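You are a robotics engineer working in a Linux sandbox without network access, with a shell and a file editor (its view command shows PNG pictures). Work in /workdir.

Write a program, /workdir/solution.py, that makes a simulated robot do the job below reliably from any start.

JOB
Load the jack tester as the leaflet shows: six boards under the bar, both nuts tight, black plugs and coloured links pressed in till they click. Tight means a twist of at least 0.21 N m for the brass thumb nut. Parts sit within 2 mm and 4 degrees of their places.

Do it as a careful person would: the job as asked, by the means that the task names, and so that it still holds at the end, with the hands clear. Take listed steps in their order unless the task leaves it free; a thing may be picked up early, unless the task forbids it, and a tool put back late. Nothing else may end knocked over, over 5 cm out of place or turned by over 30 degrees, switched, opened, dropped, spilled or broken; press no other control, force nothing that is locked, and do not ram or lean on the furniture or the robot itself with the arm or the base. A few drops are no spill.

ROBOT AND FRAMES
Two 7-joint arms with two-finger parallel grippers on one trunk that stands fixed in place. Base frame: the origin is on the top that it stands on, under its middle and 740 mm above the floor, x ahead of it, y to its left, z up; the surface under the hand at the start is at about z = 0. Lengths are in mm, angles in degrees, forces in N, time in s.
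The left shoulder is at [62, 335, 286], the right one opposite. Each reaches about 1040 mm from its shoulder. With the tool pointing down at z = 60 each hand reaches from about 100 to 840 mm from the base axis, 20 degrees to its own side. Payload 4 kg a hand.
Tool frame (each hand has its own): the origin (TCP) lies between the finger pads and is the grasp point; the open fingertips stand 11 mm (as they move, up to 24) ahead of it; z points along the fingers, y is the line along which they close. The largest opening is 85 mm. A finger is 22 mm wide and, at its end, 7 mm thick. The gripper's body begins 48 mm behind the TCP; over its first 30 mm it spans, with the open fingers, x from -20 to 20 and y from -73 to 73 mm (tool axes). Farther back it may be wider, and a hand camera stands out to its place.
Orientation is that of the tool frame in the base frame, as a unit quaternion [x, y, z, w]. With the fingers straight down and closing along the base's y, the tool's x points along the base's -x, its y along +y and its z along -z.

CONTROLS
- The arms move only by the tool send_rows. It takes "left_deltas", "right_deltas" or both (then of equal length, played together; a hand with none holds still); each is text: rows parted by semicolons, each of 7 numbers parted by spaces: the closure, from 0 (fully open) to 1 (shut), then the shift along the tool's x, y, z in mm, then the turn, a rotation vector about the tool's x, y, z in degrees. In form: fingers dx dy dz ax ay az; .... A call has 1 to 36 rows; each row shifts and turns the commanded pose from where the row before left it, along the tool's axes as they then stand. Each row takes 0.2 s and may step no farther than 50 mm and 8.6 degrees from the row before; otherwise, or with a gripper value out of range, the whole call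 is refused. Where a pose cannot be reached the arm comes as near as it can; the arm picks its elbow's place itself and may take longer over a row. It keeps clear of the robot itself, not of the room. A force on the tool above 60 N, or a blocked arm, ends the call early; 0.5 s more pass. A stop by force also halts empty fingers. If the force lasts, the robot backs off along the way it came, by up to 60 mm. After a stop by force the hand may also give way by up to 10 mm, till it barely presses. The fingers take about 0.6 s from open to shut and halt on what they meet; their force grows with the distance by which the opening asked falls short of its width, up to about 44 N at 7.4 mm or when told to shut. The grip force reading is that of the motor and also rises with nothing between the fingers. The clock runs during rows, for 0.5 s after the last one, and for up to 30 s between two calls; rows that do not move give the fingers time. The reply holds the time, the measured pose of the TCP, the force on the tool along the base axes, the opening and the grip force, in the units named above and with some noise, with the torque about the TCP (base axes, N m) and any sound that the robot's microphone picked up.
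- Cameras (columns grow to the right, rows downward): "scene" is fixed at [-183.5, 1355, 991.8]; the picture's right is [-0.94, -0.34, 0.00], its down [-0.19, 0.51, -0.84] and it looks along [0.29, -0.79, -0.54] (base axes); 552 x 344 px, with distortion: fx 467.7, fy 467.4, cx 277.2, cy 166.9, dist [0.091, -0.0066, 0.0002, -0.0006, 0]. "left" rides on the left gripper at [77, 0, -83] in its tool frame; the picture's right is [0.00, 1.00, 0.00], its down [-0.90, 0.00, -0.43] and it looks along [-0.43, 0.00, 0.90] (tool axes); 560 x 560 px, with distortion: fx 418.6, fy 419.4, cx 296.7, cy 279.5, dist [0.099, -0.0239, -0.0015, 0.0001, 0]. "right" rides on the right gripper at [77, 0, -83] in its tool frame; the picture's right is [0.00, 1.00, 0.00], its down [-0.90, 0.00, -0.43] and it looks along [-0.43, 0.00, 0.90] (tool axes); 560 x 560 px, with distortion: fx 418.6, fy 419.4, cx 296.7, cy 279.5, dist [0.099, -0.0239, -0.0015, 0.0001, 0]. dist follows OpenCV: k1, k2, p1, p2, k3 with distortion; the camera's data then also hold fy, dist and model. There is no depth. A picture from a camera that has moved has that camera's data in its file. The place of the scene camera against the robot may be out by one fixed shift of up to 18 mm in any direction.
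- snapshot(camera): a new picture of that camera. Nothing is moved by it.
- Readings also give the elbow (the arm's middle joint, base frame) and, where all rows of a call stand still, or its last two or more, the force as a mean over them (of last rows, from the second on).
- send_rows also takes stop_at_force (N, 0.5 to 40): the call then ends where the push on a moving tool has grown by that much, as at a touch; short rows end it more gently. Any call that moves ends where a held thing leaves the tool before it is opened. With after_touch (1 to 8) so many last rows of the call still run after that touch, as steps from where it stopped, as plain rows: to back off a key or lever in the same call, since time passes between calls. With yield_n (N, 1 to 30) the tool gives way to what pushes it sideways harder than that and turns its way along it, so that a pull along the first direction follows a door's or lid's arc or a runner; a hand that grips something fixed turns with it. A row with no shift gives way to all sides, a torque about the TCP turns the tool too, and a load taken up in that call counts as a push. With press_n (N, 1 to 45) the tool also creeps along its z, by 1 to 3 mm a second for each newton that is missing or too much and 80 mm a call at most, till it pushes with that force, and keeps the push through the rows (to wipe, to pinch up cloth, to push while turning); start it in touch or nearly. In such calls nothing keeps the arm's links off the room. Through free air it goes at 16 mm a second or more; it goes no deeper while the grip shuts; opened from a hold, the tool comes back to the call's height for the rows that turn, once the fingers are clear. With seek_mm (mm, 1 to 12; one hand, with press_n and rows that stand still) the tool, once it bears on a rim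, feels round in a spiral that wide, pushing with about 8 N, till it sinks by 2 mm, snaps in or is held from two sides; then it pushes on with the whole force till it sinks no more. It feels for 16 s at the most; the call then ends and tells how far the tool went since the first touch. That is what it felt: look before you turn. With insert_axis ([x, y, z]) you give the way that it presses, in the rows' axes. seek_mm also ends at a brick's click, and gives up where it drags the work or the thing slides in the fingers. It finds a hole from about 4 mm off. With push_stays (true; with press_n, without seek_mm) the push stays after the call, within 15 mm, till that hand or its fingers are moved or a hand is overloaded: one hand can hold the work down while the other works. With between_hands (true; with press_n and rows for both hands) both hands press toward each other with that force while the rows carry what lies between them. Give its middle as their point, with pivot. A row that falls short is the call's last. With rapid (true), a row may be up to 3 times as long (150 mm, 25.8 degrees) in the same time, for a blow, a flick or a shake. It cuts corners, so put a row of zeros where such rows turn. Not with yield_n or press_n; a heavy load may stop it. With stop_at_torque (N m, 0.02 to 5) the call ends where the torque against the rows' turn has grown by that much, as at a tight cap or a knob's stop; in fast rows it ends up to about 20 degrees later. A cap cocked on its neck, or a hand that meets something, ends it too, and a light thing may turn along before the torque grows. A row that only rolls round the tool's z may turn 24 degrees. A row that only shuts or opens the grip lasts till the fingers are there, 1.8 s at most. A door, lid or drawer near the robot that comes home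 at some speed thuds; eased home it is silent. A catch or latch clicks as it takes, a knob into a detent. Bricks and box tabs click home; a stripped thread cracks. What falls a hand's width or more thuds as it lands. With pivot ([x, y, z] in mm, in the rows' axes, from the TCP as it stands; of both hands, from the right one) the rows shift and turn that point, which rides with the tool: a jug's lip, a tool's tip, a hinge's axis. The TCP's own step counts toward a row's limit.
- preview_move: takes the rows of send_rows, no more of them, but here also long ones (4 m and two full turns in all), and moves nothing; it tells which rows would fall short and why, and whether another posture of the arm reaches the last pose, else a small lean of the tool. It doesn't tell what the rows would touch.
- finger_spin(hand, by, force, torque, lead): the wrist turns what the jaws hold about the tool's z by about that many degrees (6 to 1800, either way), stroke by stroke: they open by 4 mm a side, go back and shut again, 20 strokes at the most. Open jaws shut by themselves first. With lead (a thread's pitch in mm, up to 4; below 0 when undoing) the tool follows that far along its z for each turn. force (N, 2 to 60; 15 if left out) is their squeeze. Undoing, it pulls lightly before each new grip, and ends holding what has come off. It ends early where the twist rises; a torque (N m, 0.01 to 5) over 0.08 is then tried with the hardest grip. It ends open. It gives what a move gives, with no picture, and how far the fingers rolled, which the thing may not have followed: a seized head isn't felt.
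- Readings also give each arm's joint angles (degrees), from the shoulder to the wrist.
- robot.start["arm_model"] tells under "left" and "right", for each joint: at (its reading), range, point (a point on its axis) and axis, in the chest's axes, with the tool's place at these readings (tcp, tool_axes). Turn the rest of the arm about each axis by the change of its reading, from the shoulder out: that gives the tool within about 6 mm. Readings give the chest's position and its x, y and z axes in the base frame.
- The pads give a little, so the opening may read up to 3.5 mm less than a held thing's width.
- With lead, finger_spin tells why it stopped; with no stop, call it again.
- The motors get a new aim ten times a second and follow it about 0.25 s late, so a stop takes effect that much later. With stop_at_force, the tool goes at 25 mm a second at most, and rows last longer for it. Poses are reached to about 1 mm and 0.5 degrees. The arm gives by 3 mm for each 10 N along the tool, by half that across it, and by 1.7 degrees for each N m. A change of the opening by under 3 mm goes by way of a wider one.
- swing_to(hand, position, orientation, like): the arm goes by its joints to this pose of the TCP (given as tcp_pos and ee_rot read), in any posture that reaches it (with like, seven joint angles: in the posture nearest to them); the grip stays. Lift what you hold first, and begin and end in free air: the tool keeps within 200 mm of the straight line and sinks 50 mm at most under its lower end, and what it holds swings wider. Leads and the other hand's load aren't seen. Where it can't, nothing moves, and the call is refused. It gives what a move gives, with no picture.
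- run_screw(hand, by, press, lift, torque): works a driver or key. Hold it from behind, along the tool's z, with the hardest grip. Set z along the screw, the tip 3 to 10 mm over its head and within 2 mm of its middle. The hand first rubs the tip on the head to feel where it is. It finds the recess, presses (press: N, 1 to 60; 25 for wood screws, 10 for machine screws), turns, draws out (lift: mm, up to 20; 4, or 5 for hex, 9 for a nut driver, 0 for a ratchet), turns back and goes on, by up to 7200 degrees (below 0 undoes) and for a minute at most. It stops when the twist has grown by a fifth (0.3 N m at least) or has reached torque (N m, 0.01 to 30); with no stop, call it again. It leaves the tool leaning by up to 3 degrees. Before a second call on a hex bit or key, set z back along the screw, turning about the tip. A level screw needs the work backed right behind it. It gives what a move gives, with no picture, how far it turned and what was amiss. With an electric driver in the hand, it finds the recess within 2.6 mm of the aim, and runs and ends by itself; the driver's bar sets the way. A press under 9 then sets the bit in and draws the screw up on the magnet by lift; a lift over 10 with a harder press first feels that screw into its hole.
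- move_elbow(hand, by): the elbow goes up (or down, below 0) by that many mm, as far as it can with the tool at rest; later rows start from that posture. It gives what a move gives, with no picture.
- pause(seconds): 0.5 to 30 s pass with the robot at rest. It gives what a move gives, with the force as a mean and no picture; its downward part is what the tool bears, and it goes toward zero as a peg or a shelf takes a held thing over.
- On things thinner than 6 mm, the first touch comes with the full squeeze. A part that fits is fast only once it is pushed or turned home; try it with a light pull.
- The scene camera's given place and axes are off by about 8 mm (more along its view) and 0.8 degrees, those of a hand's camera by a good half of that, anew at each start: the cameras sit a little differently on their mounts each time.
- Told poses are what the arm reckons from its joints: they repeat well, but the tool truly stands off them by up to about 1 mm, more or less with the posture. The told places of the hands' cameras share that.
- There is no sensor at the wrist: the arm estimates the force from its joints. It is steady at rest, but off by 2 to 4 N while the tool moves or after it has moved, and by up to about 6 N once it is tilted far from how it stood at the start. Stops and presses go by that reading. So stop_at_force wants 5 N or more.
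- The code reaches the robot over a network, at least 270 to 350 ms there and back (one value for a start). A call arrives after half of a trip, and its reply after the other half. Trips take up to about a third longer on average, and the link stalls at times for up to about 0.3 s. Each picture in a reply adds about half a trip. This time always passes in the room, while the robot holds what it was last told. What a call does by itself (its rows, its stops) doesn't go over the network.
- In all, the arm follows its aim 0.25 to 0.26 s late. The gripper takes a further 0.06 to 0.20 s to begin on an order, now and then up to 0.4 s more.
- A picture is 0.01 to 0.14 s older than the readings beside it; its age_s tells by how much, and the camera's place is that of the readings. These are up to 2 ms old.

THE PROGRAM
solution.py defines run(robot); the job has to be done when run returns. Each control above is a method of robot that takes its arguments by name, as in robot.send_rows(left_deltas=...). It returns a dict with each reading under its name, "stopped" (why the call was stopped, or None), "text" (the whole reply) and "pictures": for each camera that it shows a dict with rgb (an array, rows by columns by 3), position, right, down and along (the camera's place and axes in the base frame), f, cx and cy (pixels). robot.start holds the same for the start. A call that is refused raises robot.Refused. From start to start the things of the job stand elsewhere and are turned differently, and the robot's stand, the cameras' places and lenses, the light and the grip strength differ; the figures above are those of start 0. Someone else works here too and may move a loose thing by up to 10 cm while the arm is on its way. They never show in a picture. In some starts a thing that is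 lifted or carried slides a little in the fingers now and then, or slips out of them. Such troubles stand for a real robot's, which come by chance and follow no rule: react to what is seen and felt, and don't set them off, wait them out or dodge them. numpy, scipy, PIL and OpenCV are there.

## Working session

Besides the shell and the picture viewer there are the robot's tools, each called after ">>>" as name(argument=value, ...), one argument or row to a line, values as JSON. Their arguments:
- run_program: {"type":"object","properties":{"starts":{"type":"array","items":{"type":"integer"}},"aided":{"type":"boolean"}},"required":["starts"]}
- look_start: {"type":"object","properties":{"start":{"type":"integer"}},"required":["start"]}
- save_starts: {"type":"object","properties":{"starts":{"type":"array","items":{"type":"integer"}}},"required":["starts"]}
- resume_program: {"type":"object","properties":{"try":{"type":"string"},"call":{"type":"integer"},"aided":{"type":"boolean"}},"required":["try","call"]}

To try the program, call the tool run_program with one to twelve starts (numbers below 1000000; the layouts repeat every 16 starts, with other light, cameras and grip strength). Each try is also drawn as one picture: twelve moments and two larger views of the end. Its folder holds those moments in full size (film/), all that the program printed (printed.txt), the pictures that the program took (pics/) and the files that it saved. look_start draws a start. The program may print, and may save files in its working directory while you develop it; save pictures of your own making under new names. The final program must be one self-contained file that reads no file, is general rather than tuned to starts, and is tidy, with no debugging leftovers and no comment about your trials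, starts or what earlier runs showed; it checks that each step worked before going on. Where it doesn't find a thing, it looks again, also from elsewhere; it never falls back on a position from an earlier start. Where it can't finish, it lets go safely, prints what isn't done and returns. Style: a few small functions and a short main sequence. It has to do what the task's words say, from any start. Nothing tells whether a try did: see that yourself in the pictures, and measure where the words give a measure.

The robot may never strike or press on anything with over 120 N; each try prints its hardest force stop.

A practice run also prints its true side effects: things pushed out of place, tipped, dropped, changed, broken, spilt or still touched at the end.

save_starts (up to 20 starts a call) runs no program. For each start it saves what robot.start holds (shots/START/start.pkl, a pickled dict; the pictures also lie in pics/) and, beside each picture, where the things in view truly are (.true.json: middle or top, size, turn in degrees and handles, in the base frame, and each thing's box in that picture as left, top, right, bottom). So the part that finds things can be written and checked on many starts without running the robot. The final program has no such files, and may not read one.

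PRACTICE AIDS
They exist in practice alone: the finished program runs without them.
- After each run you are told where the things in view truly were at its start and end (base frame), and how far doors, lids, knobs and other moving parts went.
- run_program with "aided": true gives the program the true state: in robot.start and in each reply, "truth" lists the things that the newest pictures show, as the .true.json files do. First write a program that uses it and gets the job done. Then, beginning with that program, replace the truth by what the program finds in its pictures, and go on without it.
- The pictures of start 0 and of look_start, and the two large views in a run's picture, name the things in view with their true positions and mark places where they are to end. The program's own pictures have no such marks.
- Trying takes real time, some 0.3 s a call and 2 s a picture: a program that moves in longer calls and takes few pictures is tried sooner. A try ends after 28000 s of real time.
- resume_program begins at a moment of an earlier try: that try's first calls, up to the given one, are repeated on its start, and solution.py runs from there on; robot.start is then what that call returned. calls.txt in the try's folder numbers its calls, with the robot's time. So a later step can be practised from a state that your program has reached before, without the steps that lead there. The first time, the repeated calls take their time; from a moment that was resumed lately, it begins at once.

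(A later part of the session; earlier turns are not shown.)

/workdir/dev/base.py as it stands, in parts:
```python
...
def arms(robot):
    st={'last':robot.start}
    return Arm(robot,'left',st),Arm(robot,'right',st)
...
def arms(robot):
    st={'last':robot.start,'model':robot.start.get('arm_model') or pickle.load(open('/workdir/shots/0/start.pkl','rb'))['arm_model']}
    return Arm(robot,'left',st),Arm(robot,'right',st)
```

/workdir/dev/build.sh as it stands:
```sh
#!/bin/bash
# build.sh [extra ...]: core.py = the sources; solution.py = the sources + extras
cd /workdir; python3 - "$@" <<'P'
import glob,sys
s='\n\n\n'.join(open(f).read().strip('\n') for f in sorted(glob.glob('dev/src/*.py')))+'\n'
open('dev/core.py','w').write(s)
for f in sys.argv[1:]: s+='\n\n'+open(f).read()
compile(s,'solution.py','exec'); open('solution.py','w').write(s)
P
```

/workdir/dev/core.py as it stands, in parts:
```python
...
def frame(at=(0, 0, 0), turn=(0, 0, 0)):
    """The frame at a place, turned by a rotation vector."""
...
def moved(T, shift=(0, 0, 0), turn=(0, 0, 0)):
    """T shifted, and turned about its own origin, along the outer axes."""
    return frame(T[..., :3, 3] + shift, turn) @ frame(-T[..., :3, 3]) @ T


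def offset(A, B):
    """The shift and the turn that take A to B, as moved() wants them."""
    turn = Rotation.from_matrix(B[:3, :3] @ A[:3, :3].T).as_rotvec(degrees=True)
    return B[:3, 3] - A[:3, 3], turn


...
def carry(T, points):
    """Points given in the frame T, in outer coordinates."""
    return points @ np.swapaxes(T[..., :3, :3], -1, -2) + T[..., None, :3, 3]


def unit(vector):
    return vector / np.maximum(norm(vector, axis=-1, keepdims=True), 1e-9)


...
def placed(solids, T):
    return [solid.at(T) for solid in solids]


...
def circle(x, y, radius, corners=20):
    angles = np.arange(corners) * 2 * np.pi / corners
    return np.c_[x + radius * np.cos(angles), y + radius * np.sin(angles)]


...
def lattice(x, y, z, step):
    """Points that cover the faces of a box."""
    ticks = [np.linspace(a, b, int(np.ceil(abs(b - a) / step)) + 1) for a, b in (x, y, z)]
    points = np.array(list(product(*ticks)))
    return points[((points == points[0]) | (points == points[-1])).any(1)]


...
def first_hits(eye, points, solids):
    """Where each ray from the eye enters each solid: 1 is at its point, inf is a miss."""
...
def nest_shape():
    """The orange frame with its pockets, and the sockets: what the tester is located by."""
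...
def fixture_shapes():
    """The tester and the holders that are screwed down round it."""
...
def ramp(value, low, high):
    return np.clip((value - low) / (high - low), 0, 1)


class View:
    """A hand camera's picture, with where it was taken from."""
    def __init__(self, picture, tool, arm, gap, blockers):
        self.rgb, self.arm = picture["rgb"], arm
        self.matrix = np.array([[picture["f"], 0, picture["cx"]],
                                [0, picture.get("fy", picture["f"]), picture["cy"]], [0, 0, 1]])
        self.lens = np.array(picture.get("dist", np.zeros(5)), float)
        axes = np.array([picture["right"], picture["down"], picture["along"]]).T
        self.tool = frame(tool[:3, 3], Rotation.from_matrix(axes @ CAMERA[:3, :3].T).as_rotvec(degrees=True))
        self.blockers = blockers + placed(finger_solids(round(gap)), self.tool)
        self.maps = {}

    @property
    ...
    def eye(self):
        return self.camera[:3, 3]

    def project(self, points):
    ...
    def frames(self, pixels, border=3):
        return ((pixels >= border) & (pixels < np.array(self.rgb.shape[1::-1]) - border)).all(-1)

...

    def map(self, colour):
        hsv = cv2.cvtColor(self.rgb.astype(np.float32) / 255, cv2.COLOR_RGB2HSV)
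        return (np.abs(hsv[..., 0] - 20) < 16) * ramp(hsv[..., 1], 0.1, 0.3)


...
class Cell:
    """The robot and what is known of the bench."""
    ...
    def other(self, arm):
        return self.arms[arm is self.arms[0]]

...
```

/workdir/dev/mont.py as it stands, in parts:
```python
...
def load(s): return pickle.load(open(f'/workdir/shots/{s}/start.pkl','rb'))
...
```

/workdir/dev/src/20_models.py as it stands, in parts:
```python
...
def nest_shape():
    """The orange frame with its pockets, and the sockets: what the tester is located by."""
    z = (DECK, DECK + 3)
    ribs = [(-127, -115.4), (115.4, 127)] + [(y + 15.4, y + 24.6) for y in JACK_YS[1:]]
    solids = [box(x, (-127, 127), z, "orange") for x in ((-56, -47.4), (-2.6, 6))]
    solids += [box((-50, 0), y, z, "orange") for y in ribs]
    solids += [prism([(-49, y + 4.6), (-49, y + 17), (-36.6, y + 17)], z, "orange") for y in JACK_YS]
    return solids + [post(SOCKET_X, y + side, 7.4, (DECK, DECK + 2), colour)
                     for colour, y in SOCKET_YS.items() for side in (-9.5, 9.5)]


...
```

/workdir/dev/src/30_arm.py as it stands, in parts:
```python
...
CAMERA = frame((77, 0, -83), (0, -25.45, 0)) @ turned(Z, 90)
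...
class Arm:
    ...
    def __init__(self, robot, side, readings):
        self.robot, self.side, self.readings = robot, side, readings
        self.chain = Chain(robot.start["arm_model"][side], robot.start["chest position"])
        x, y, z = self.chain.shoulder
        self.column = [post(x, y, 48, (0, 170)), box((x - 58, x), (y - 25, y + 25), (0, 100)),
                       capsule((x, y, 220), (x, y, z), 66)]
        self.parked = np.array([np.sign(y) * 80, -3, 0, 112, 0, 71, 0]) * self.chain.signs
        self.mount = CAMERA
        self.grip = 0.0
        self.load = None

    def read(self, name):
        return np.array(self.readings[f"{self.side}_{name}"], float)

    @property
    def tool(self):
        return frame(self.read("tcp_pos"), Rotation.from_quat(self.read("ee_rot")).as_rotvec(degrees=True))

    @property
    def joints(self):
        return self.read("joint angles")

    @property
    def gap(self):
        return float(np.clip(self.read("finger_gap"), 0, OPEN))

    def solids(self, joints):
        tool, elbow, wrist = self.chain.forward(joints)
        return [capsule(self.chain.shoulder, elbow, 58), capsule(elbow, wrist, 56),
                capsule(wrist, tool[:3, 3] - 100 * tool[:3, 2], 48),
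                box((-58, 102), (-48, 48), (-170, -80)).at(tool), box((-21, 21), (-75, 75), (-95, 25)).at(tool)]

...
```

View /workdir/start0/pics/000_scene.png

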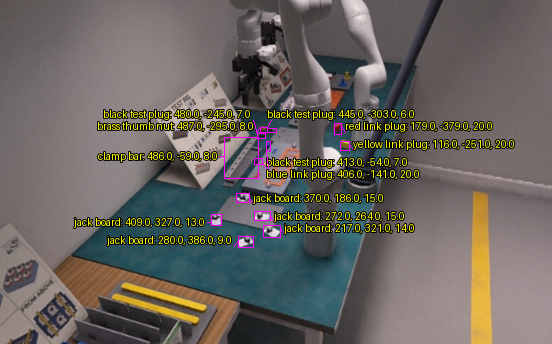

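```bash
cd /workdir && cat dev/mo.py && cat dev/meas.py && ls view runs/007_start0 runs/007_start0/pics | head -100; python3 - <<'P'
import pickle
d=pickle.load(open('runs/007_start0/log.pkl','rb'))
print(len(d['log']),[l['tag'] for l in d['log']])
for t in d['log'][1]['truth']: print(t)
P
```

```text
import sys,pickle,cv2,numpy as np
# mo.py out cols [r] files...
out=sys.argv[1]; cols=int(sys.argv[2]); fs=sys.argv[3:]
rot=False; sc=1
while fs[0] in ('r',) or fs[0].startswith('s='):
    if fs[0]=='r': rot=True
    else: sc=float(fs[0][2:])
    fs=fs[1:]
ims=[]
for f in fs:
    im=pickle.load(open(f,'rb'))['rgb'][:,:,::-1] if f.endswith('.pkl') else cv2.imread(f)
    if rot: im=im[::-1,::-1]
    im=cv2.resize(im,None,fx=sc,fy=sc,interpolation=cv2.INTER_AREA if sc<1 else cv2.INTER_CUBIC).copy()
    cv2.putText(im,f.split('/')[-1][:-4],(5,18),0,0.6,(0,255,255),1,cv2.LINE_AA); ims.append(im)
while len(ims)%cols: ims.append(ims[0]*0)
cv2.imwrite('/workdir/view/'+out+'.jpg',np.vstack([np.hstack(ims[i:i+cols]) for i in range(0,len(ims),cols)]),[1,93])
from ba0 import *
C0=np.eye(4); C0[:3,3]=[77,0,-83]; a=np.radians(25.45); C0[:3,:3]=np.array([[0,1,0],[-np.cos(a),0,-np.sin(a)],[-np.sin(a),0,np.cos(a)]]).T
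CAL={'l':[0.63,1.21,1.51,0.02,-0.15,-0.11],'r':[-2.28,2.38,1.88,0.19,0.16,-0.03]}
def get(n):
    p=pickle.load(open(f'/workdir/runs/003_start1/{n}.pkl','rb'))
    A=camT(p)@np.linalg.inv(C0); A[:3,3]=p['p']; p['A']=A; p['T']=A@C0@dT(np.array(CAL[n.lstrip('g')[0]])); return p
def rect(p,o,ex,ey,rx,ry,s=8,tick=5):
    xs=np.arange(rx[0],rx[1],1/s); ys=np.arange(ry[1],ry[0],-1/s)
    X=np.array(o,float)+xs[None,:,None]*np.array(ex)+ys[:,None,None]*np.array(ey)
    uv=proj(p,p['T'],X.reshape(-1,3)).reshape(len(ys),len(xs),2).astype(np.float32)
    im=cv2.remap(p['rgb'][:,:,::-1].copy(),uv,None,cv2.INTER_CUBIC)
    for x in np.arange(np.ceil(rx[0]/tick)*tick,rx[1],tick):
        for y in np.arange(np.ceil(ry[0]/tick)*tick,ry[1],tick):
            cv2.circle(im,(int(round((x-rx[0])*s)),int(round((ry[1]-y)*s))),1 if x%(2*tick)==0 and y%(2*tick)==0 else 0,(255,0,255),-1)
            if x%(2*tick)==0: cv2.putText(im,'%d'%x,(int((x-rx[0])*s)-8,10),0,0.33,(0,255,255),1)
            if y%(2*tick)==0: cv2.putText(im,'%d'%y,(0,int((ry[1]-y)*s)+3),0,0.33,(0,255,255),1)
    return im
def show(ims,cols,name='a'):
    h=max(i.shape[0] for i in ims); w=max(i.shape[1] for i in ims)
    ims=[cv2.copyMakeBorder(i,0,h-i.shape[0],0,w-i.shape[1],0) for i in ims]
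    while len(ims)%cols: ims.append(ims[0]*0)
    cv2.imwrite(f'/workdir/view/{name}.jpg',np.vstack([np.hstack(ims[i:i+cols]) for i in range(0,len(ims),cols)]),[1,95])
X,Y,Z=np.eye(3)
runs/007_start0:
calls.pkl
calls.txt
film
film.png
log.pkl
pics
printed.txt
solution.py
trace.txt

runs/007_start0/pics:
000_left.json
000_left.png
000_right.json
000_right.png
000_scene.json
000_scene.png
002_left.json
002_left.png
005_left.json
005_left.png
011_left.json
011_left.png
013_left.json
013_left.png
017_right.json
017_right.png
020_right.json
020_right.png
023_right.json
023_right.png
025_left.json
025_left.png
028_left.json
028_left.png
030_left.json
030_left.png
033_left.json
033_left.png
037_left.json
037_left.png
040_left.json
040_left.png
042_right.json
042_right.png
045_right.json
045_right.png
047_left.json
047_left.png
052_right.json
052_right.png
058_left.json
058_left.png
061_left.json
061_left.png
063_left.json
063_left.png
066_left.json
066_left.png

view:
a.jpg
b.jpg
m0.jpg
m1.jpg
m2.jpg
m3.jpg
21 ['find', 'cal', 'cal', 'cal', 'cal', 'cal', 'cal', 'survey', 'survey', 'survey', 'survey', 'survey', 'survey', 'survey', 'survey', 'close', 'close', 'close', 'close', 'close', 'close']
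{'name': 'jack board', 'centre': [370.0, 186.0, 15.0], 'size': [30.0, 44.0, 19.0], 'yaw': -15.0, 'tilt': 0, 'foot_top_z': [6.0, 25.0]}
{'name': 'jack board', 'centre': [272.0, 264.0, 15.0], 'size': [30.0, 44.0, 19.0], 'yaw': -79.0, 'tilt': 0, 'foot_top_z': [6.0, 25.0]}
{'name': 'jack board', 'centre': [217.0, 321.0, 14.0], 'size': [30.0, 44.0, 19.0], 'yaw': -106.0, 'tilt': 13, 'foot_top_z': [-1.0, 28.0]}
{'name': 'jack board', 'centre': [171.0, -56.0, 9.0], 'size': [30.0, 44.0, 19.0], 'yaw': -70.0, 'tilt': 0, 'foot_top_z': [0.0, 19.0]}
{'name': 'jack board', 'centre': [409.0, 327.0, 13.0], 'size': [30.0, 44.0, 19.0], 'yaw': -152.0, 'tilt': 11, 'foot_top_z': [-1.0, 28.0]}
{'name': 'jack board', 'centre': [280.0, 386.0, 9.0], 'size': [30.0, 44.0, 19.0], 'yaw': 135.0, 'tilt': 0, 'foot_top_z': [0.0, 19.0]}
{'name': 'clamp bar', 'centre': [486.0, -59.0, 8.0], 'size': [312.0, 26.0, 8.0], 'yaw': -87.0, 'tilt': 10, 'foot_top_z': [0.0, 15.0]}
{'name': 'brass thumb nut', 'centre': [487.0, -295.0, 8.0], 'size': [28.0, 28.0, 15.0], 'yaw': 119.0, 'tilt': 0, 'foot_top_z': [0.0, 15.0]}
{'name': 'black test plug', 'centre': [90.0, -46.0, 7.0], 'size': [13.0, 13.0, 43.0], 'yaw': -71.0, 'tilt': 90, 'foot_top_z': [0.0, 13.0]}
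{'name': 'black test plug', 'centre': [445.0, -303.0, 6.0], 'size': [13.0, 13.0, 43.0], 'yaw': 90.0, 'tilt': 90, 'foot_top_z': [-2.0, 14.0]}
{'name': 'black test plug', 'centre': [480.0, -245.0, 7.0], 'size': [13.0, 13.0, 43.0], 'yaw': -110.0, 'tilt': 90, 'foot_top_z': [0.0, 13.0]}
{'name': 'black test plug', 'centre': [218.0, -107.0, 7.0], 'size': [13.0, 13.0, 43.0], 'yaw': 100.0, 'tilt': 90, 'foot_top_z': [0.0, 13.0]}
{'name': 'black test plug', 'centre': [413.0, -54.0, 7.0], 'size': [13.0, 13.0, 43.0], 'yaw': 167.0, 'tilt': 90, 'foot_top_z': [0.0, 13.0]}
{'name': 'red link plug', 'centre': [179.0, -379.0, 20.0], 'size': [33.0, 13.0, 39.0], 'yaw': 61.0, 'tilt': 0, 'foot_top_z': [0.0, 39.0]}
{'name': 'yellow link plug', 'centre': [116.0, -251.0, 20.0], 'size': [33.0, 13.0, 39.0], 'yaw': -9.0, 'tilt': 0, 'foot_top_z': [0.0, 39.0]}
{'name': 'blue link plug', 'centre': [406.0, -141.0, 20.0], 'size': [33.0, 13.0, 39.0], 'yaw': 110.0, 'tilt': 0, 'foot_top_z': [0.0, 39.0]}
```

```bash
cd /workdir && python3 dev/mo.py a 3 runs/007_start0/pics/0{05_left,11_left,20_right,28_left,40_left,42_right,52_right,58_left,63_left}.png; ls runs/003_start1/*.pkl runs/002_start0/pics | head -80
```

```text
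runs/003_start1/gl000.pkl
runs/003_start1/gl025.pkl
runs/003_start1/gl050.pkl
runs/003_start1/gl065.pkl
runs/003_start1/gl080.pkl
runs/003_start1/gl090.pkl
runs/003_start1/gl100.pkl
runs/003_start1/gr000.pkl
runs/003_start1/gr025.pkl
runs/003_start1/gr050.pkl
runs/003_start1/gr065.pkl
runs/003_start1/gr080.pkl
runs/003_start1/gr090.pkl
runs/003_start1/gr100.pkl
runs/003_start1/l00.pkl
runs/003_start1/l01.pkl
runs/003_start1/l02.pkl
runs/003_start1/l03.pkl
runs/003_start1/l04.pkl
runs/003_start1/l05.pkl
runs/003_start1/l06.pkl
runs/003_start1/l07.pkl
runs/003_start1/l08.pkl
runs/003_start1/l09.pkl
runs/003_start1/l10.pkl
runs/003_start1/l11.pkl
runs/003_start1/l12.pkl
runs/003_start1/l13.pkl
runs/003_start1/lb0.pkl
runs/003_start1/lb2.pkl
runs/003_start1/lbar0.pkl
runs/003_start1/lbar1.pkl
runs/003_start1/lbase.pkl
runs/003_start1/lnut0.pkl
runs/003_start1/lnut1.pkl
runs/003_start1/lplate.pkl
runs/003_start1/lplug0.pkl
runs/003_start1/lup.pkl
runs/003_start1/r00.pkl
runs/003_start1/r01.pkl
runs/003_start1/r02.pkl
runs/003_start1/r03.pkl
runs/003_start1/r04.pkl
runs/003_start1/r05.pkl
runs/003_start1/r06.pkl
runs/003_start1/r07.pkl
runs/003_start1/r08.pkl
runs/003_start1/r09.pkl
runs/003_start1/r10.pkl
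runs/003_start1/r11.pkl
runs/003_start1/r12.pkl
runs/003_start1/r13.pkl
runs/003_start1/rga0.pkl
runs/003_start1/rga50.pkl
runs/003_start1/rga75.pkl
runs/003_start1/rga90.pkl
runs/003_start1/rgb0.pkl
runs/003_start1/rgb50.pkl
runs/003_start1/rgb75.pkl
runs/003_start1/rgb90.pkl
runs/003_start1/rgc0.pkl
runs/003_start1/rgc50.pkl
runs/003_start1/rkit.pkl
runs/003_start1/rkit2.pkl
runs/003_start1/rkit3.pkl
runs/003_start1/rlink0.pkl
runs/003_start1/rlink2.pkl
runs/003_start1/rmast1.pkl
runs/003_start1/rplug0.pkl
runs/003_start1/rplug1.pkl
runs/003_start1/rtray.pkl
runs/003_start1/rtray2.pkl
runs/003_start1/rup.pkl

runs/002_start0/pics:
000_left.json
000_left.png
000_right.json
000_right.png
000_scene.json
```

View /workdir/view/a.jpg

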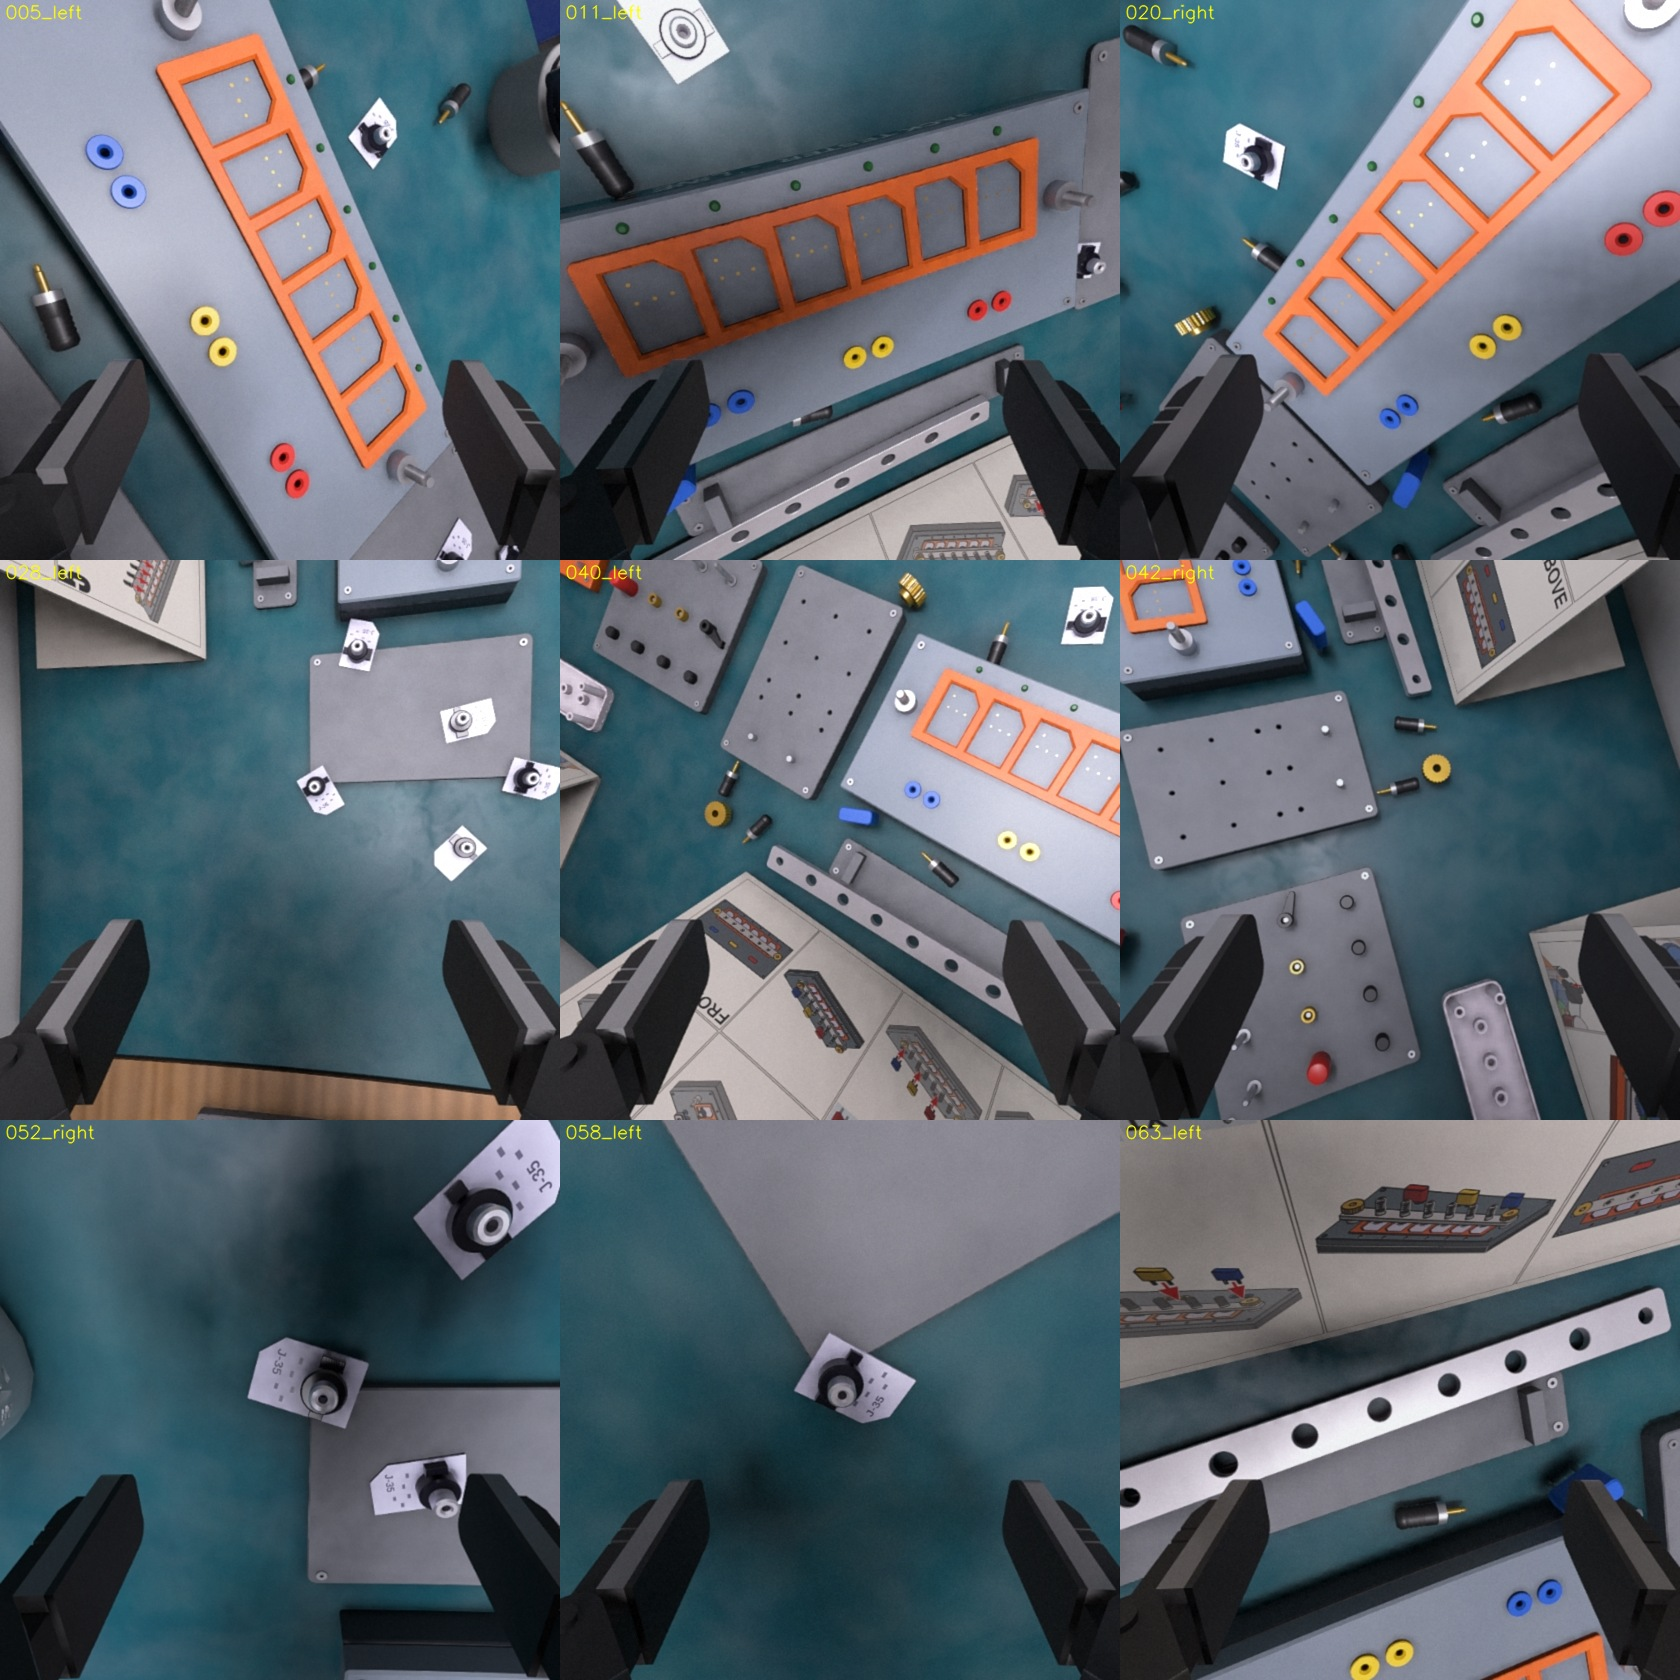

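```bash
cd /workdir && python3 - <<'P'
import re
s=open('dev/src/40_view.py').read()
s=s[:s.index('    def map(self')]
s=s.replace("        self.maps = {}\n","")
s=s.replace('''    @property
    def camera(self):
        return self.tool @ self.arm.mount
''','''    @property
    def camera(self):
        return self.arm.correction @ self.told @ self.arm.mount
''').replace("self.tool = frame(tool[:3, 3],","self.told = frame(tool[:3, 3],").replace("round(gap)), self.tool)","round(gap)), self.told)")
s+='''    @property
    def colours(self):
        if not hasattr(self,'_c'): self._c=cv2.GaussianBlur(self.rgb.astype(np.float32),(0,0),0.6)
        return self._c

    def sample(self, image, pixels):
        flat = pixels.reshape(-1, pixels.shape[-2], 2).astype(np.float32)
        values = cv2.remap(image, flat, None, cv2.INTER_LINEAR, borderMode=cv2.BORDER_REPLICATE)
        return values.reshape(pixels.shape[:-1] + image.shape[2:])
'''
open('dev/src/40_view.py','w').write(s)
s=open('dev/src/30_arm.py').read()
s=s.replace("        self.mount = CAMERA\n","        self.mount, self.correction = CAMERA, np.eye(4)\n")
open('dev/src/30_arm.py','w').write(s)
P
cat > dev/src/45_fit.py <<'P'
# ---------------------------------------------------------------- fitting shapes to pictures

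CONTRASTS = {"white": (1, 0, 0), "black": (0, -0.5, -0.5), "steel": (1, 0, 0), "hole": (-1, 0, 0), "pin": (1, 0, 0),
             "brass": (1, 0, -1), "orange": (1, 0, -1), "red": (1, -1, 0), "yellow": (1, 0, -1), "blue": (0, -1.5, 1.5)}
COLOURS = list(CONTRASTS)
CHANNELS = np.array(list(CONTRASTS.values()), np.float32)


def rim(solid, eye, spacing):
    """Points on the outline of one solid as the eye sees it, and the outward normals there."""
    rays = solid.points - eye
    ahead = unit(rays.mean(0))
    across = np.linalg.svd(ahead[None])[2][1:]
    loop = cv2.convexHull((rays @ across.T / (rays @ ahead)[:, None]).astype(np.float32), returnPoints=False)[:, 0]
    corners, sides = rays[loop], rays[np.roll(loop, -1)] - rays[loop]
    normals = np.cross(sides, unit(corners + sides / 2))
    run = np.r_[0, np.cumsum(norm(normals, axis=1))]
    count = max(6, round(run[-1] / spacing))
    share, n = np.modf(np.interp((np.arange(count) + 0.5) * run[-1] / count, run, np.arange(len(run))))
    n = n.astype(int)
    return eye + corners[n] + share[:, None] * sides[n], unit(normals[n]) * -np.sign(normals[n] @ ahead)[:, None]


def outline(solids, eye, spacing, margin=0.6):
    """Points, outward normals and inner colours of the colour borders that the eye sees on a body."""
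    rims = {n: rim(solid, eye, spacing) for n, solid in enumerate(solids) if solid.colour}
    points, normals = (np.vstack(arrays) for arrays in zip(*rims.values()))
    owners = np.repeat(list(rims), [len(points) for points, _ in rims.values()])
    hits = first_hits(eye, np.vstack([points + step * normals for step in (-margin, 0.05, margin)]), solids)
    inner, beside, outer = np.where(np.isfinite(hits.min(1)), hits.argmin(1), -1).reshape(3, -1)
    colours = np.array([COLOURS.index(solid.colour) if solid.colour else -1 for solid in solids] + [-1])
    keep = (inner == owners) & (colours[beside] != colours[owners]) & (colours[outer] != colours[owners])
    return points[keep], normals[keep], colours[owners[keep]]


def seen_outline(view, solids, pose, spacing, cover):
    """The part of a body's outline that is in the picture and not behind anything."""
    points, normals, colours = outline(solids, carry(inv(pose), view.eye[None])[0], spacing)
    outside = carry(pose, points + 1.2 * normals)
    keep = view.frames(view.project(outside)) & (first_hits(view.eye, outside, view.blockers + cover).min(1) > 0.98)
    return points[keep], normals[keep], colours[keep]


def find_edges(view, points, normals, colours, reach):
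    """How far along each normal the picture shows that colour's border, and how clearly (0 to 1)."""
    pixels = view.project(points)
    across = view.project(points + normals) - pixels
    scale = norm(across, axis=1)
    steps = np.arange(-2 * reach - 3, 2 * reach + 4) / 2
    profile = view.sample(view.colours, pixels[:, None] + steps[:, None] * unit(across)[:, None])
    signal = np.einsum("nsc,nc->ns", profile, CHANNELS[colours])
    drop, steps = signal[:, :-4] - signal[:, 4:], steps[3:-3]
    before, here, after = drop[:, :-2], drop[:, 1:-1], drop[:, 2:]
    strength = here / (profile[:, 3:-3].mean(-1) + 15) * ((here >= before) & (here > after))
    pick = np.arange(len(points)), (np.sqrt(np.maximum(strength - 0.05, 0)) * np.exp(-0.7 * (steps / reach) ** 2)).argmax(1)
    fine = 0.25 * (after - before)[pick] / np.maximum((2 * here - before - after)[pick], 1e-6)
    return (steps[pick[1]] + fine.clip(-0.25, 0.25)), scale, ramp(strength[pick], 0.05, 0.2)


def levers(points, normals, origin):
    """How far points move along their normals for each mm of shift and each degree of turn about the origin."""
    return np.c_[normals, np.radians(np.cross(points - origin, normals))]


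def edge_equations(view, border, pose, reach):
    """Weighted points, normals and misses of an outline against the picture."""
    points, normals = carry(pose, border[0]), border[1] @ pose[:3, :3].T
    miss, scale, clarity = find_edges(view, points, normals, border[2], reach)
    weight = np.sqrt(clarity / (1 + (miss / (0.25 * reach)) ** 2))
    return points, normals * (scale * weight)[:, None], miss * weight


def calibrate(arm, views, tester):
    """Fit the camera's mount and the tester's frame together; returns the latter."""
    nest, start = nest_shape(), tester
    slack = np.array([30, 30, 1, 0.1, 0.1, 5, 3, 3, 3, 0.5, 0.5, 0.5])
    for reach in (14, 10, 7, 5, 3, 3, 2, 2, 2):
        rows = [np.diag(1 / slack)]
        misses = [np.r_[np.concatenate(offset(tester, start)), np.concatenate(offset(np.eye(4), inv(arm.mount) @ CAMERA))] / slack]
        for view in views:
            border = seen_outline(view, nest, tester, 4, placed(fixture_shapes()[-4:], tester))
            points, normals, miss = edge_equations(view, border, tester, reach)
            local = carry(inv(view.camera), points), normals @ view.camera[:3, :3]
            rows.append(np.c_[levers(points, normals, tester[:3, 3]), -levers(*local, 0)])
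            misses.append(miss)
        step = np.linalg.lstsq(np.vstack(rows), np.concatenate(misses), rcond=None)[0]
        tester, arm.mount = moved(tester, step[:3], step[3:6]), arm.mount @ frame(step[6:9], step[9:])
    A=np.vstack(rows); calibrate.sd=np.sqrt(np.diag(inv(A.T@A)))
    return tester
P
cat > dev/data.py <<'P'
import pickle,glob,time,sys
from core import *
import core
np.set_printoptions(precision=2,suppress=True,linewidth=200)
OFF={2:(0,100),15:(0,100),4:(0,-100),8:(0,-100),9:(0,-100),11:(0,200),13:(0,400),14:(0,500),12:(-50,-150)}
class Fake:
    Refused=RuntimeError
    def __init__(s,start): s.start=start
def tester0(s): return frame(np.r_[np.add((315,-5),OFF.get(s%16,(0,0))),0])
def load(s):
    f=sorted(glob.glob(f'/workdir/runs/*_start{s}/log.pkl'))[-1]
    d=pickle.load(open(f,'rb')); cell=Cell(Fake(d['start'])); arms={a.side:a for a in cell.arms}
    for l in d['log']:
        a=arms[l['side']]; o=cell.other(a)
        v=View(l['picture'],l['tool'],a,l['gap'],o.solids(l['other'])); v.tag=l['tag']; v.truth=l['truth']; cell.views.append(v)
    return cell
STARTS=[0,2,3,7,9,10,11,12,13,14,15]
def draw(view,items,k=2,crop=None,text=None,out=None):
    """items: (solids,pose,bgr)"""
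    im=cv2.resize(view.rgb[:,:,::-1],None,fx=k,fy=k,interpolation=cv2.INTER_CUBIC)
    for solids,pose,col in items:
        p,n,c=outline(solids,carry(inv(pose),view.eye[None])[0],2.5/view.scale(pose[:3,3])*2/k*1.5)
        for u in (view.project(carry(pose,p))+.5)*k-.5:
            if abs(u).max()<1e4: cv2.circle(im,(int(u[0]*16),int(u[1]*16)),8,col,-1,cv2.LINE_AA,4)
    if crop is not None:
        c,r=crop; u=(view.project(np.array(c))+.5)*k; r=int(r*view.scale(np.array(c))*k)
        im=cv2.getRectSubPix(im,(2*r,2*r),tuple(map(float,u.round()+.5)))
    if out: im=cv2.resize(im,(out,out),interpolation=cv2.INTER_AREA)
    if text: cv2.putText(im,text,(3,12),0,0.42,(0,255,255),1,cv2.LINE_AA)
    return im
def show(ims,cols,name='a'):
    h=max(i.shape[0] for i in ims); w=max(i.shape[1] for i in ims)
    ims=[cv2.copyMakeBorder(i,0,h-i.shape[0],0,w-i.shape[1],0) for i in ims]
    while len(ims)%cols: ims.append(ims[0]*0)
    cv2.imwrite(f'/workdir/view/{name}.jpg',np.vstack([np.hstack(ims[i:i+cols]) for i in range(0,len(ims),cols)]),[1,93])
def vec(T): return np.concatenate(offset(np.eye(4),T))
P
cat > dev/t_cal.py <<'P'
from data import *
for s in STARTS:
    cell=load(s)
    for a in cell.arms:
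        vs=[v for v in cell.views if v.tag=='cal' and v.arm is a]
        t=time.time(); T=calibrate(a,vs,tester0(s)); t=time.time()-t
        r=[]
        for v in vs:
            b=seen_outline(v,nest_shape(),T,4,[]); m,sc,c=find_edges(v,carry(T,b[0]),b[1]@T[:3,:3].T,b[2],2); r.append(m[c>.5])
        deck=np.median(np.vstack([v.sample(v.colours,v.project(carry(T,lattice((15,30),(-120,120),(36,36),5)))) for v in vs]),0)
        print(s,a.side[0],vec(inv(tester0(s))@T),vec(inv(CAMERA)@a.mount),np.array([np.median(x) for x in r]),np.array([1.48*np.median(abs(x-np.median(x))) for x in r]),deck.round(),'%.1fs'%t)
print(calibrate.sd)
show([draw(vs[0],[(nest_shape(),T,(0,255,0))])],1)
P
dev/build.sh && cd dev && python3 t_cal.py
```

```text
0 l [-0.79  0.16  0.57 -0.05  0.06  0.02] [ 1.09 -0.3  -3.08  0.22 -0.15 -0.13] [-0.34 -0.46 -0.53] [0.52 0.59 0.46] [152. 158. 176.] 0.2s
0 r [-0.89  0.61  0.19 -0.03 -0.09 -0.78] [-0.17  2.67  5.69 -0.09 -0.05  0.82] [-0.49 -0.26 -0.58] [0.55 0.6  0.58] [138. 146. 167.] 0.2s
2 l [-0.91  0.04 -0.59  0.    0.01 -0.21] [-0.27  1.76  0.66  0.66 -0.06  0.01] [-0.45 -0.43 -0.46] [0.61 0.4  0.47] [174. 176. 199.] 0.2s
2 r [-1.18  0.85  0.29  0.02 -0.1  -1.  ] [-1.78 -5.69 -1.08  0.15 -0.55  0.99] [-0.47 -0.43 -0.23] [0.54 0.38 0.34] [145. 145. 160.] 0.2s
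3 l [-0.71 -0.44  1.2  -0.03 -0.1   0.19] [-5.48  3.95  1.1   0.12  0.03  0.28] [-0.51 -0.32 -0.49] [0.51 0.58 0.5 ] [169. 174. 194.] 0.2s
3 r [-0.81  0.15  1.06 -0.02 -0.04 -0.03] [-1.39  0.77  2.37  0.32 -0.05  0.46] [-0.6  -0.22 -0.45] [0.59 0.42 0.52] [148. 158. 179.] 0.2s
7 l [-0.41 -0.39 -0.47  0.06 -0.17  0.35] [-0.82 -0.3  -4.41  0.21  0.08 -0.34] [-0.54 -0.38 -0.58] [0.4  0.48 0.58] [147. 149. 165.] 0.2s
7 r [-1.    0.65  0.17 -0.01 -0.08 -0.45] [-1.01 -1.17  3.23 -0.09  0.3   0.43] [-0.6  -0.22 -0.52] [0.49 0.28 0.6 ] [150. 156. 173.] 0.2s
9 l [-0.67 -1.16 -0.1  -0.   -0.08 -0.02] [-4.5  -1.47  4.85  0.31 -0.14  0.04] [-0.26 -0.63 -0.6 ] [0.32 0.62 0.6 ] [157. 152. 163.] 0.2s
9 r [-0.58 -0.03  0.77 -0.03 -0.01  0.29] [ 1.68 -0.31 10.91  0.24  0.28 -0.64] [-0.61 -0.45 -0.55] [0.64 0.43 0.74] [174. 172. 192.] 0.2s
10 l [-1.03 -0.24  0.46 -0.01 -0.01 -0.72] [ 0.9   5.6  -0.73 -0.47  0.2   0.52] [-0.48 -0.37 -0.47] [0.67 0.37 0.6 ] [155. 162. 190.] 0.2s
10 r [-1.22  0.62 -0.13 -0.02 -0.09 -0.62] [ 6.2  -0.05  6.36 -0.11  0.25  0.12] [-0.45 -0.27 -0.47] [0.56 0.7  0.57] [135. 142. 164.] 0.2s
11 l [ 6.38  6.39 -4.08 -0.03 -0.08 -0.01] [ 2.63  0.57  2.62  0.84 -0.15 -0.17] [-0.52  0.04  0.05] [0.78 0.36 0.41] [143. 135. 139.] 0.2s
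11 r [-3.8  -1.96  1.1   0.01  0.05  0.31] [ 0.15 -0.11 -7.91 -0.23  0.1  -0.08] [-0.14 -0.35  0.09] [0.2  0.23 0.19] [133. 124. 126.] 0.2s
12 l [-0.5   0.01 -0.21  0.04 -0.08 -0.35] [ 1.51  0.6  -1.48 -0.16  0.07 -0.01] [-0.61 -0.31 -0.47] [0.52 0.5  0.49] [137. 138. 153.] 0.2s
12 r [-0.8   0.66  0.35  0.05  0.    0.01] [-1.76 -2.05 -8.69  0.26  0.04 -0.03] [-0.35 -0.31 -0.54] [0.27 0.29 0.69] [196. 199. 218.] 0.2s
13 l [-1.12 -0.42  0.42  0.02  0.01  0.18] [ 3.43  4.63  5.04  0.15  0.32 -0.42] [-0.44 -0.06 -0.52] [0.56 0.57 0.47] [206. 215. 240.] 0.2s
13 r [-1.84 -6.24  0.31  0.    0.03 -0.29] [-0.93  4.05  2.74 -0.48 -0.71  0.36] [ 0.2  -0.15 -0.35] [0.29 0.24 0.22] [206. 216. 243.] 0.2s
14 l [-0.94 -0.13  0.41 -0.06 -0.02  0.1 ] [-3.06 -1.82 -3.69  0.13  0.04  0.36] [-0.53 -0.64 -0.5 ] [0.43 0.67 0.38] [147. 159. 197.] 0.2s
14 r [-0.41 -0.25  0.33 -0.08 -0.04 -0.06] [ 1.82  5.47 -7.71 -0.06  0.18 -0.14] [-0.12 -0.54 -0.31] [0.36 0.7  0.35] [165. 170. 201.] 0.2s
15 l [-2.11  0.    1.41 -0.05  0.01 -0.13] [-3.88  1.28 -1.4   0.18  0.22  0.12] [-0.52 -0.54 -0.64] [0.62 0.43 0.75] [142. 145. 160.] 0.2s
15 r [-1.22  0.1   1.11  0.02  0.02 -0.08] [-4.39 -1.94 -7.09  0.12  0.05 -0.24] [-0.75 -0.67 -0.48] [0.65 0.72 0.43] [163. 155. 163.] 0.2s
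[0.13 0.13 0.13 0.06 0.08 0.16 0.36 0.54 0.13 0.12 0.08 0.15]
```

View /workdir/view/a.jpg

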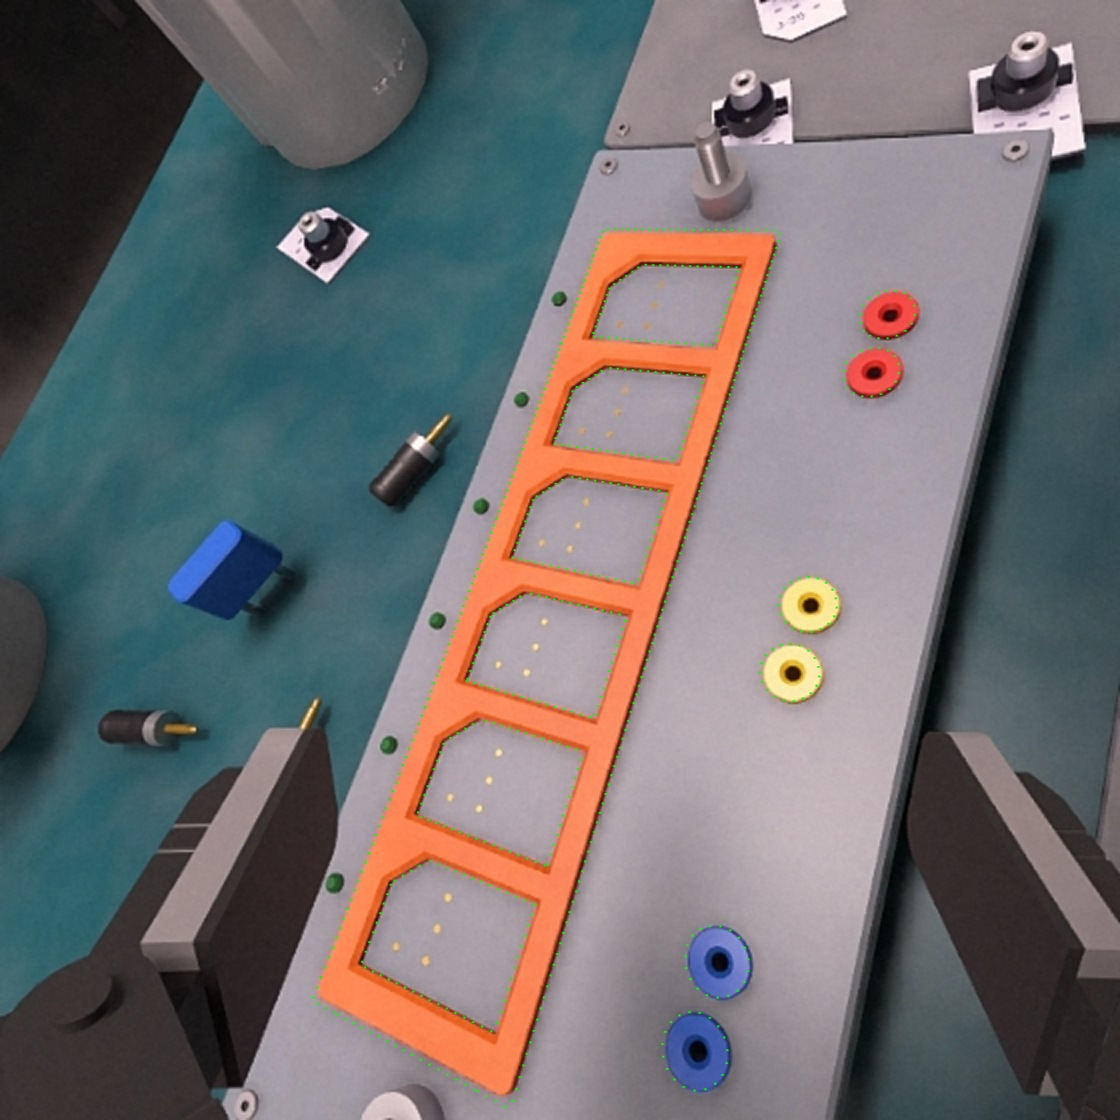

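```bash
cd /workdir && sed -i 's/"orange": (1, 0, -1)/"orange": (0, 0, -1)/; s/for reach in (14, 10, 7, 5, 3, 3, 2, 2, 2)/for reach in (30, 30, 20, 20, 12, 8, 5, 3, 3, 2, 2)/' dev/src/45_fit.py && sed -i 's/7.4, (DECK, DECK + 2), colour/7.4, (DECK + 1.6, DECK + 2), colour/' dev/src/20_models.py && cat > dev/t_cal2.py <<'P'
from data import *
R=[]
for s in STARTS:
    cell=load(s)
    for a in cell.arms:
        vs=[v for v in cell.views if v.tag=='cal' and v.arm is a]
        T=calibrate(a,vs,tester0(s)); r=[]
        for v in vs:
            b=seen_outline(v,nest_shape(),T,4,[]); m,sc,c=find_edges(v,carry(T,b[0]),b[1]@T[:3,:3].T,b[2],2); r.append(m[c>.5])
            R.append(np.c_[b[0],b[1],b[2],m/sc,sc][c>.9])
        print(s,a.side[0],vec(inv(tester0(s))@T),vec(inv(CAMERA)@a.mount),np.array([np.median(x) for x in r]),np.array([1.48*np.median(abs(x-np.median(x))) for x in r]))
R=np.vstack(R); x,y,z=R[:,:3].T; o=R[:,6]==COLOURS.index('orange')
yy=(y%40)-20
cl={'x-56':o&(abs(x+56)<.01),'x6':o&(abs(x-6)<.01),'x-47':o&(abs(x+47.4)<.01),'x-2.6':o&(abs(x+2.6)<.01),'y127':o&(abs(y-127)<.01),'y-127':o&(abs(y+127)<.01),'y+15':o&(abs(yy-15.4)<.01),'y-15':o&(abs(yy+15.4)<.01)}
cl['diag']=o&~np.any(list(cl.values()),0)
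for c in('red','yellow','blue'): cl[c]=R[:,6]==COLOURS.index(c)
for k,m in cl.items():
    out=[]
    for top in (0,1):
        q=R[m&((R[:,5]>0)==top)]
        if len(q)<10: continue
        A=np.c_[np.hypot(q[:,3],q[:,4]),q[:,5]]
        if k in COLOURS: A=np.c_[A,q[:,3:5]]
        co=np.linalg.lstsq(A,q[:,7],rcond=None)[0]; out+=[top,len(q),co,round(np.std(q[:,7]-A@co),2)]
    print(k,*out)
P
dev/build.sh && cd dev && python3 t_cal2.py
```

```text
0 l [-1.01  0.13 -0.18 -0.15  0.03  0.22] [ 1.38  0.25 -3.27  0.35 -0.2  -0.32] [-0.11 -0.08 -0.07] [0.52 0.34 0.5 ]
0 r [-0.9   0.33  0.03 -0.01 -0.03 -0.43] [-1.15  2.69  5.61 -0.15  0.08  0.49] [-0.08 -0.11 -0.1 ] [0.38 0.6  0.39]
2 l [-0.89  0.01 -1.48 -0.01 -0.   -0.26] [-0.52  1.48  1.11  0.58  0.01  0.02] [-0.06 -0.08 -0.03] [0.37 0.56 0.52]
2 r [-1.1   0.33 -0.16  0.03 -0.01 -0.26] [-2.95 -5.72 -0.85  0.02 -0.41  0.26] [-0.05 -0.18 -0.05] [0.36 0.3  0.58]
3 l [-0.9  -0.19  0.69 -0.06 -0.11  0.05] [-5.6   3.88  1.13  0.13  0.13  0.46] [-0.09 -0.1  -0.15] [0.3  0.41 0.26]
3 r [-0.89  0.2   0.41 -0.02 -0.09  0.4 ] [-1.77  0.96  2.35  0.36  0.02  0.  ] [-0.1   0.03  0.  ] [0.41 0.53 0.45]
7 l [-0.68 -0.12 -0.96  0.05 -0.13  0.3 ] [-0.39 -0.7  -4.27  0.14  0.07 -0.34] [-0.05 -0.07 -0.16] [0.34 0.5  0.31]
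7 r [-1.03  0.73 -0.49  0.06 -0.1   0.1 ] [-1.84 -1.35  3.26 -0.15  0.47 -0.09] [-0.15  0.05  0.  ] [0.36 0.5  0.43]
9 l [-0.64 -0.97 -0.6  -0.1  -0.17 -0.25] [-4.18 -1.79  4.7   0.18 -0.14  0.26] [-0.02 -0.17 -0.16] [0.43 0.32 0.27]
9 r [-0.74 -0.15  0.08  0.01 -0.02  0.22] [ 1.84  0.36 11.01  0.38  0.2  -0.6 ] [-0.15 -0.09 -0.2 ] [0.46 0.59 0.37]
10 l [-0.98 -0.    0.05  0.01 -0.13 -0.57] [ 0.64  5.92 -0.92 -0.45  0.32  0.4 ] [-0.12  0.03 -0.03] [0.4  0.45 0.36]
10 r [-1.36  0.12  0.27 -0.02 -0.02 -0.36] [ 4.7   0.31  6.16 -0.1   0.41 -0.12] [-0.12 -0.14 -0.22] [0.44 0.7  0.35]
11 l [ 23.15   2.46 -12.11  -0.23   0.01   0.54] [15.84 -2.39  5.54  0.32  1.72 -1.51] [ 0.36  0.15 -0.24] [1.01 0.28 1.17]
11 r [-21.85  -5.56   4.11   0.07   0.04   0.12] [-19.2   -2.17  -7.83  -0.6   -0.53   0.06] [-0.02 -0.69  0.05] [0.25 0.35 0.4 ]
12 l [-0.46  0.34 -0.62  0.04 -0.15 -0.36] [ 2.58  0.6  -1.77 -0.21 -0.1  -0.04] [-0.11 -0.08 -0.11] [0.32 0.47 0.33]
12 r [-0.93  0.62 -0.52  0.11  0.03 -0.16] [-2.33 -1.37 -8.71  0.43  0.14  0.1 ] [-0.05  0.01 -0.12] [0.39 0.33 0.32]
13 l [-1.25 -0.3  -0.79 -0.03 -0.01  0.01] [ 3.53  4.9   5.21  0.24  0.38 -0.28] [-0.14 -0.05 -0.11] [0.34 0.46 0.32]
13 r [-1.82  1.33 -0.39  0.01 -0.03 -0.12] [-1.4   4.58  3.45 -0.34 -0.61  0.19] [-0.1  -0.12 -0.03] [0.51 0.34 0.38]
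14 l [-1.05 -0.23 -0.22 -0.01 -0.02 -0.16] [-3.18 -0.99 -3.48  0.31  0.04  0.58] [-0.   -0.13 -0.04] [0.37 0.34 0.4 ]
14 r [-0.41 -0.18 -0.33 -0.07 -0.13  0.23] [ 2.18  5.77 -8.01  0.04  0.13 -0.43] [-0.01 -0.2  -0.02] [0.41 0.34 0.38]
15 l [-1.99  0.23  0.29 -0.    0.04  0.49] [-3.55  1.17 -0.41  0.14  0.21 -0.53] [ 0.02 -0.09 -0.13] [0.76 0.34 0.5 ]
15 r [-1.28 -0.34  0.55  0.01  0.01 -0.05] [-4.79 -1.59 -6.98  0.1   0.1  -0.29] [-0.13 -0.05  0.03] [0.4  0.35 0.37]
x-56 0 1657 [0.19 0.84] 0.15 1 1738 [ 0.41 -0.42] 0.16
x6 0 1651 [0.24 0.74] 0.2 1 1929 [ 0.24 -0.39] 0.22
x-47 0 973 [-0.09 -0.03] 0.12 1 817 [ 0.08 -0.98] 0.1
x-2.6 0 1428 [0.06 0.01] 0.13 1 1081 [ 0.14 -0.95] 0.15
y127 0 29 [-0.66 -0.4 ] 0.33 1 466 [-0.7  -0.08] 0.22
y-127 1 440 [-0.62 -0.27] 0.21
y+15 0 1770 [0.02 0.26] 0.15 1 1217 [ 0.02 -0.64] 0.23
y-15 0 2024 [0.01 0.21] 0.17 1 1537 [ 0.06 -0.83] 0.15
diag 0 577 [0.09 0.29] 0.12 1 431 [-0.01 -0.63] 0.17
red 0 534 [ 0.05  0.05  0.89 -0.02] 0.2 1 556 [ 0.12  0.19  0.85 -0.06] 0.2
yellow 0 536 [ 0.15 -0.18  0.87 -0.06] 0.24 1 533 [0.16 0.25 0.84 0.  ] 0.18
blue 0 500 [-0.    0.09  0.91  0.07] 0.2 1 527 [0.08 0.18 0.87 0.04] 0.19
```

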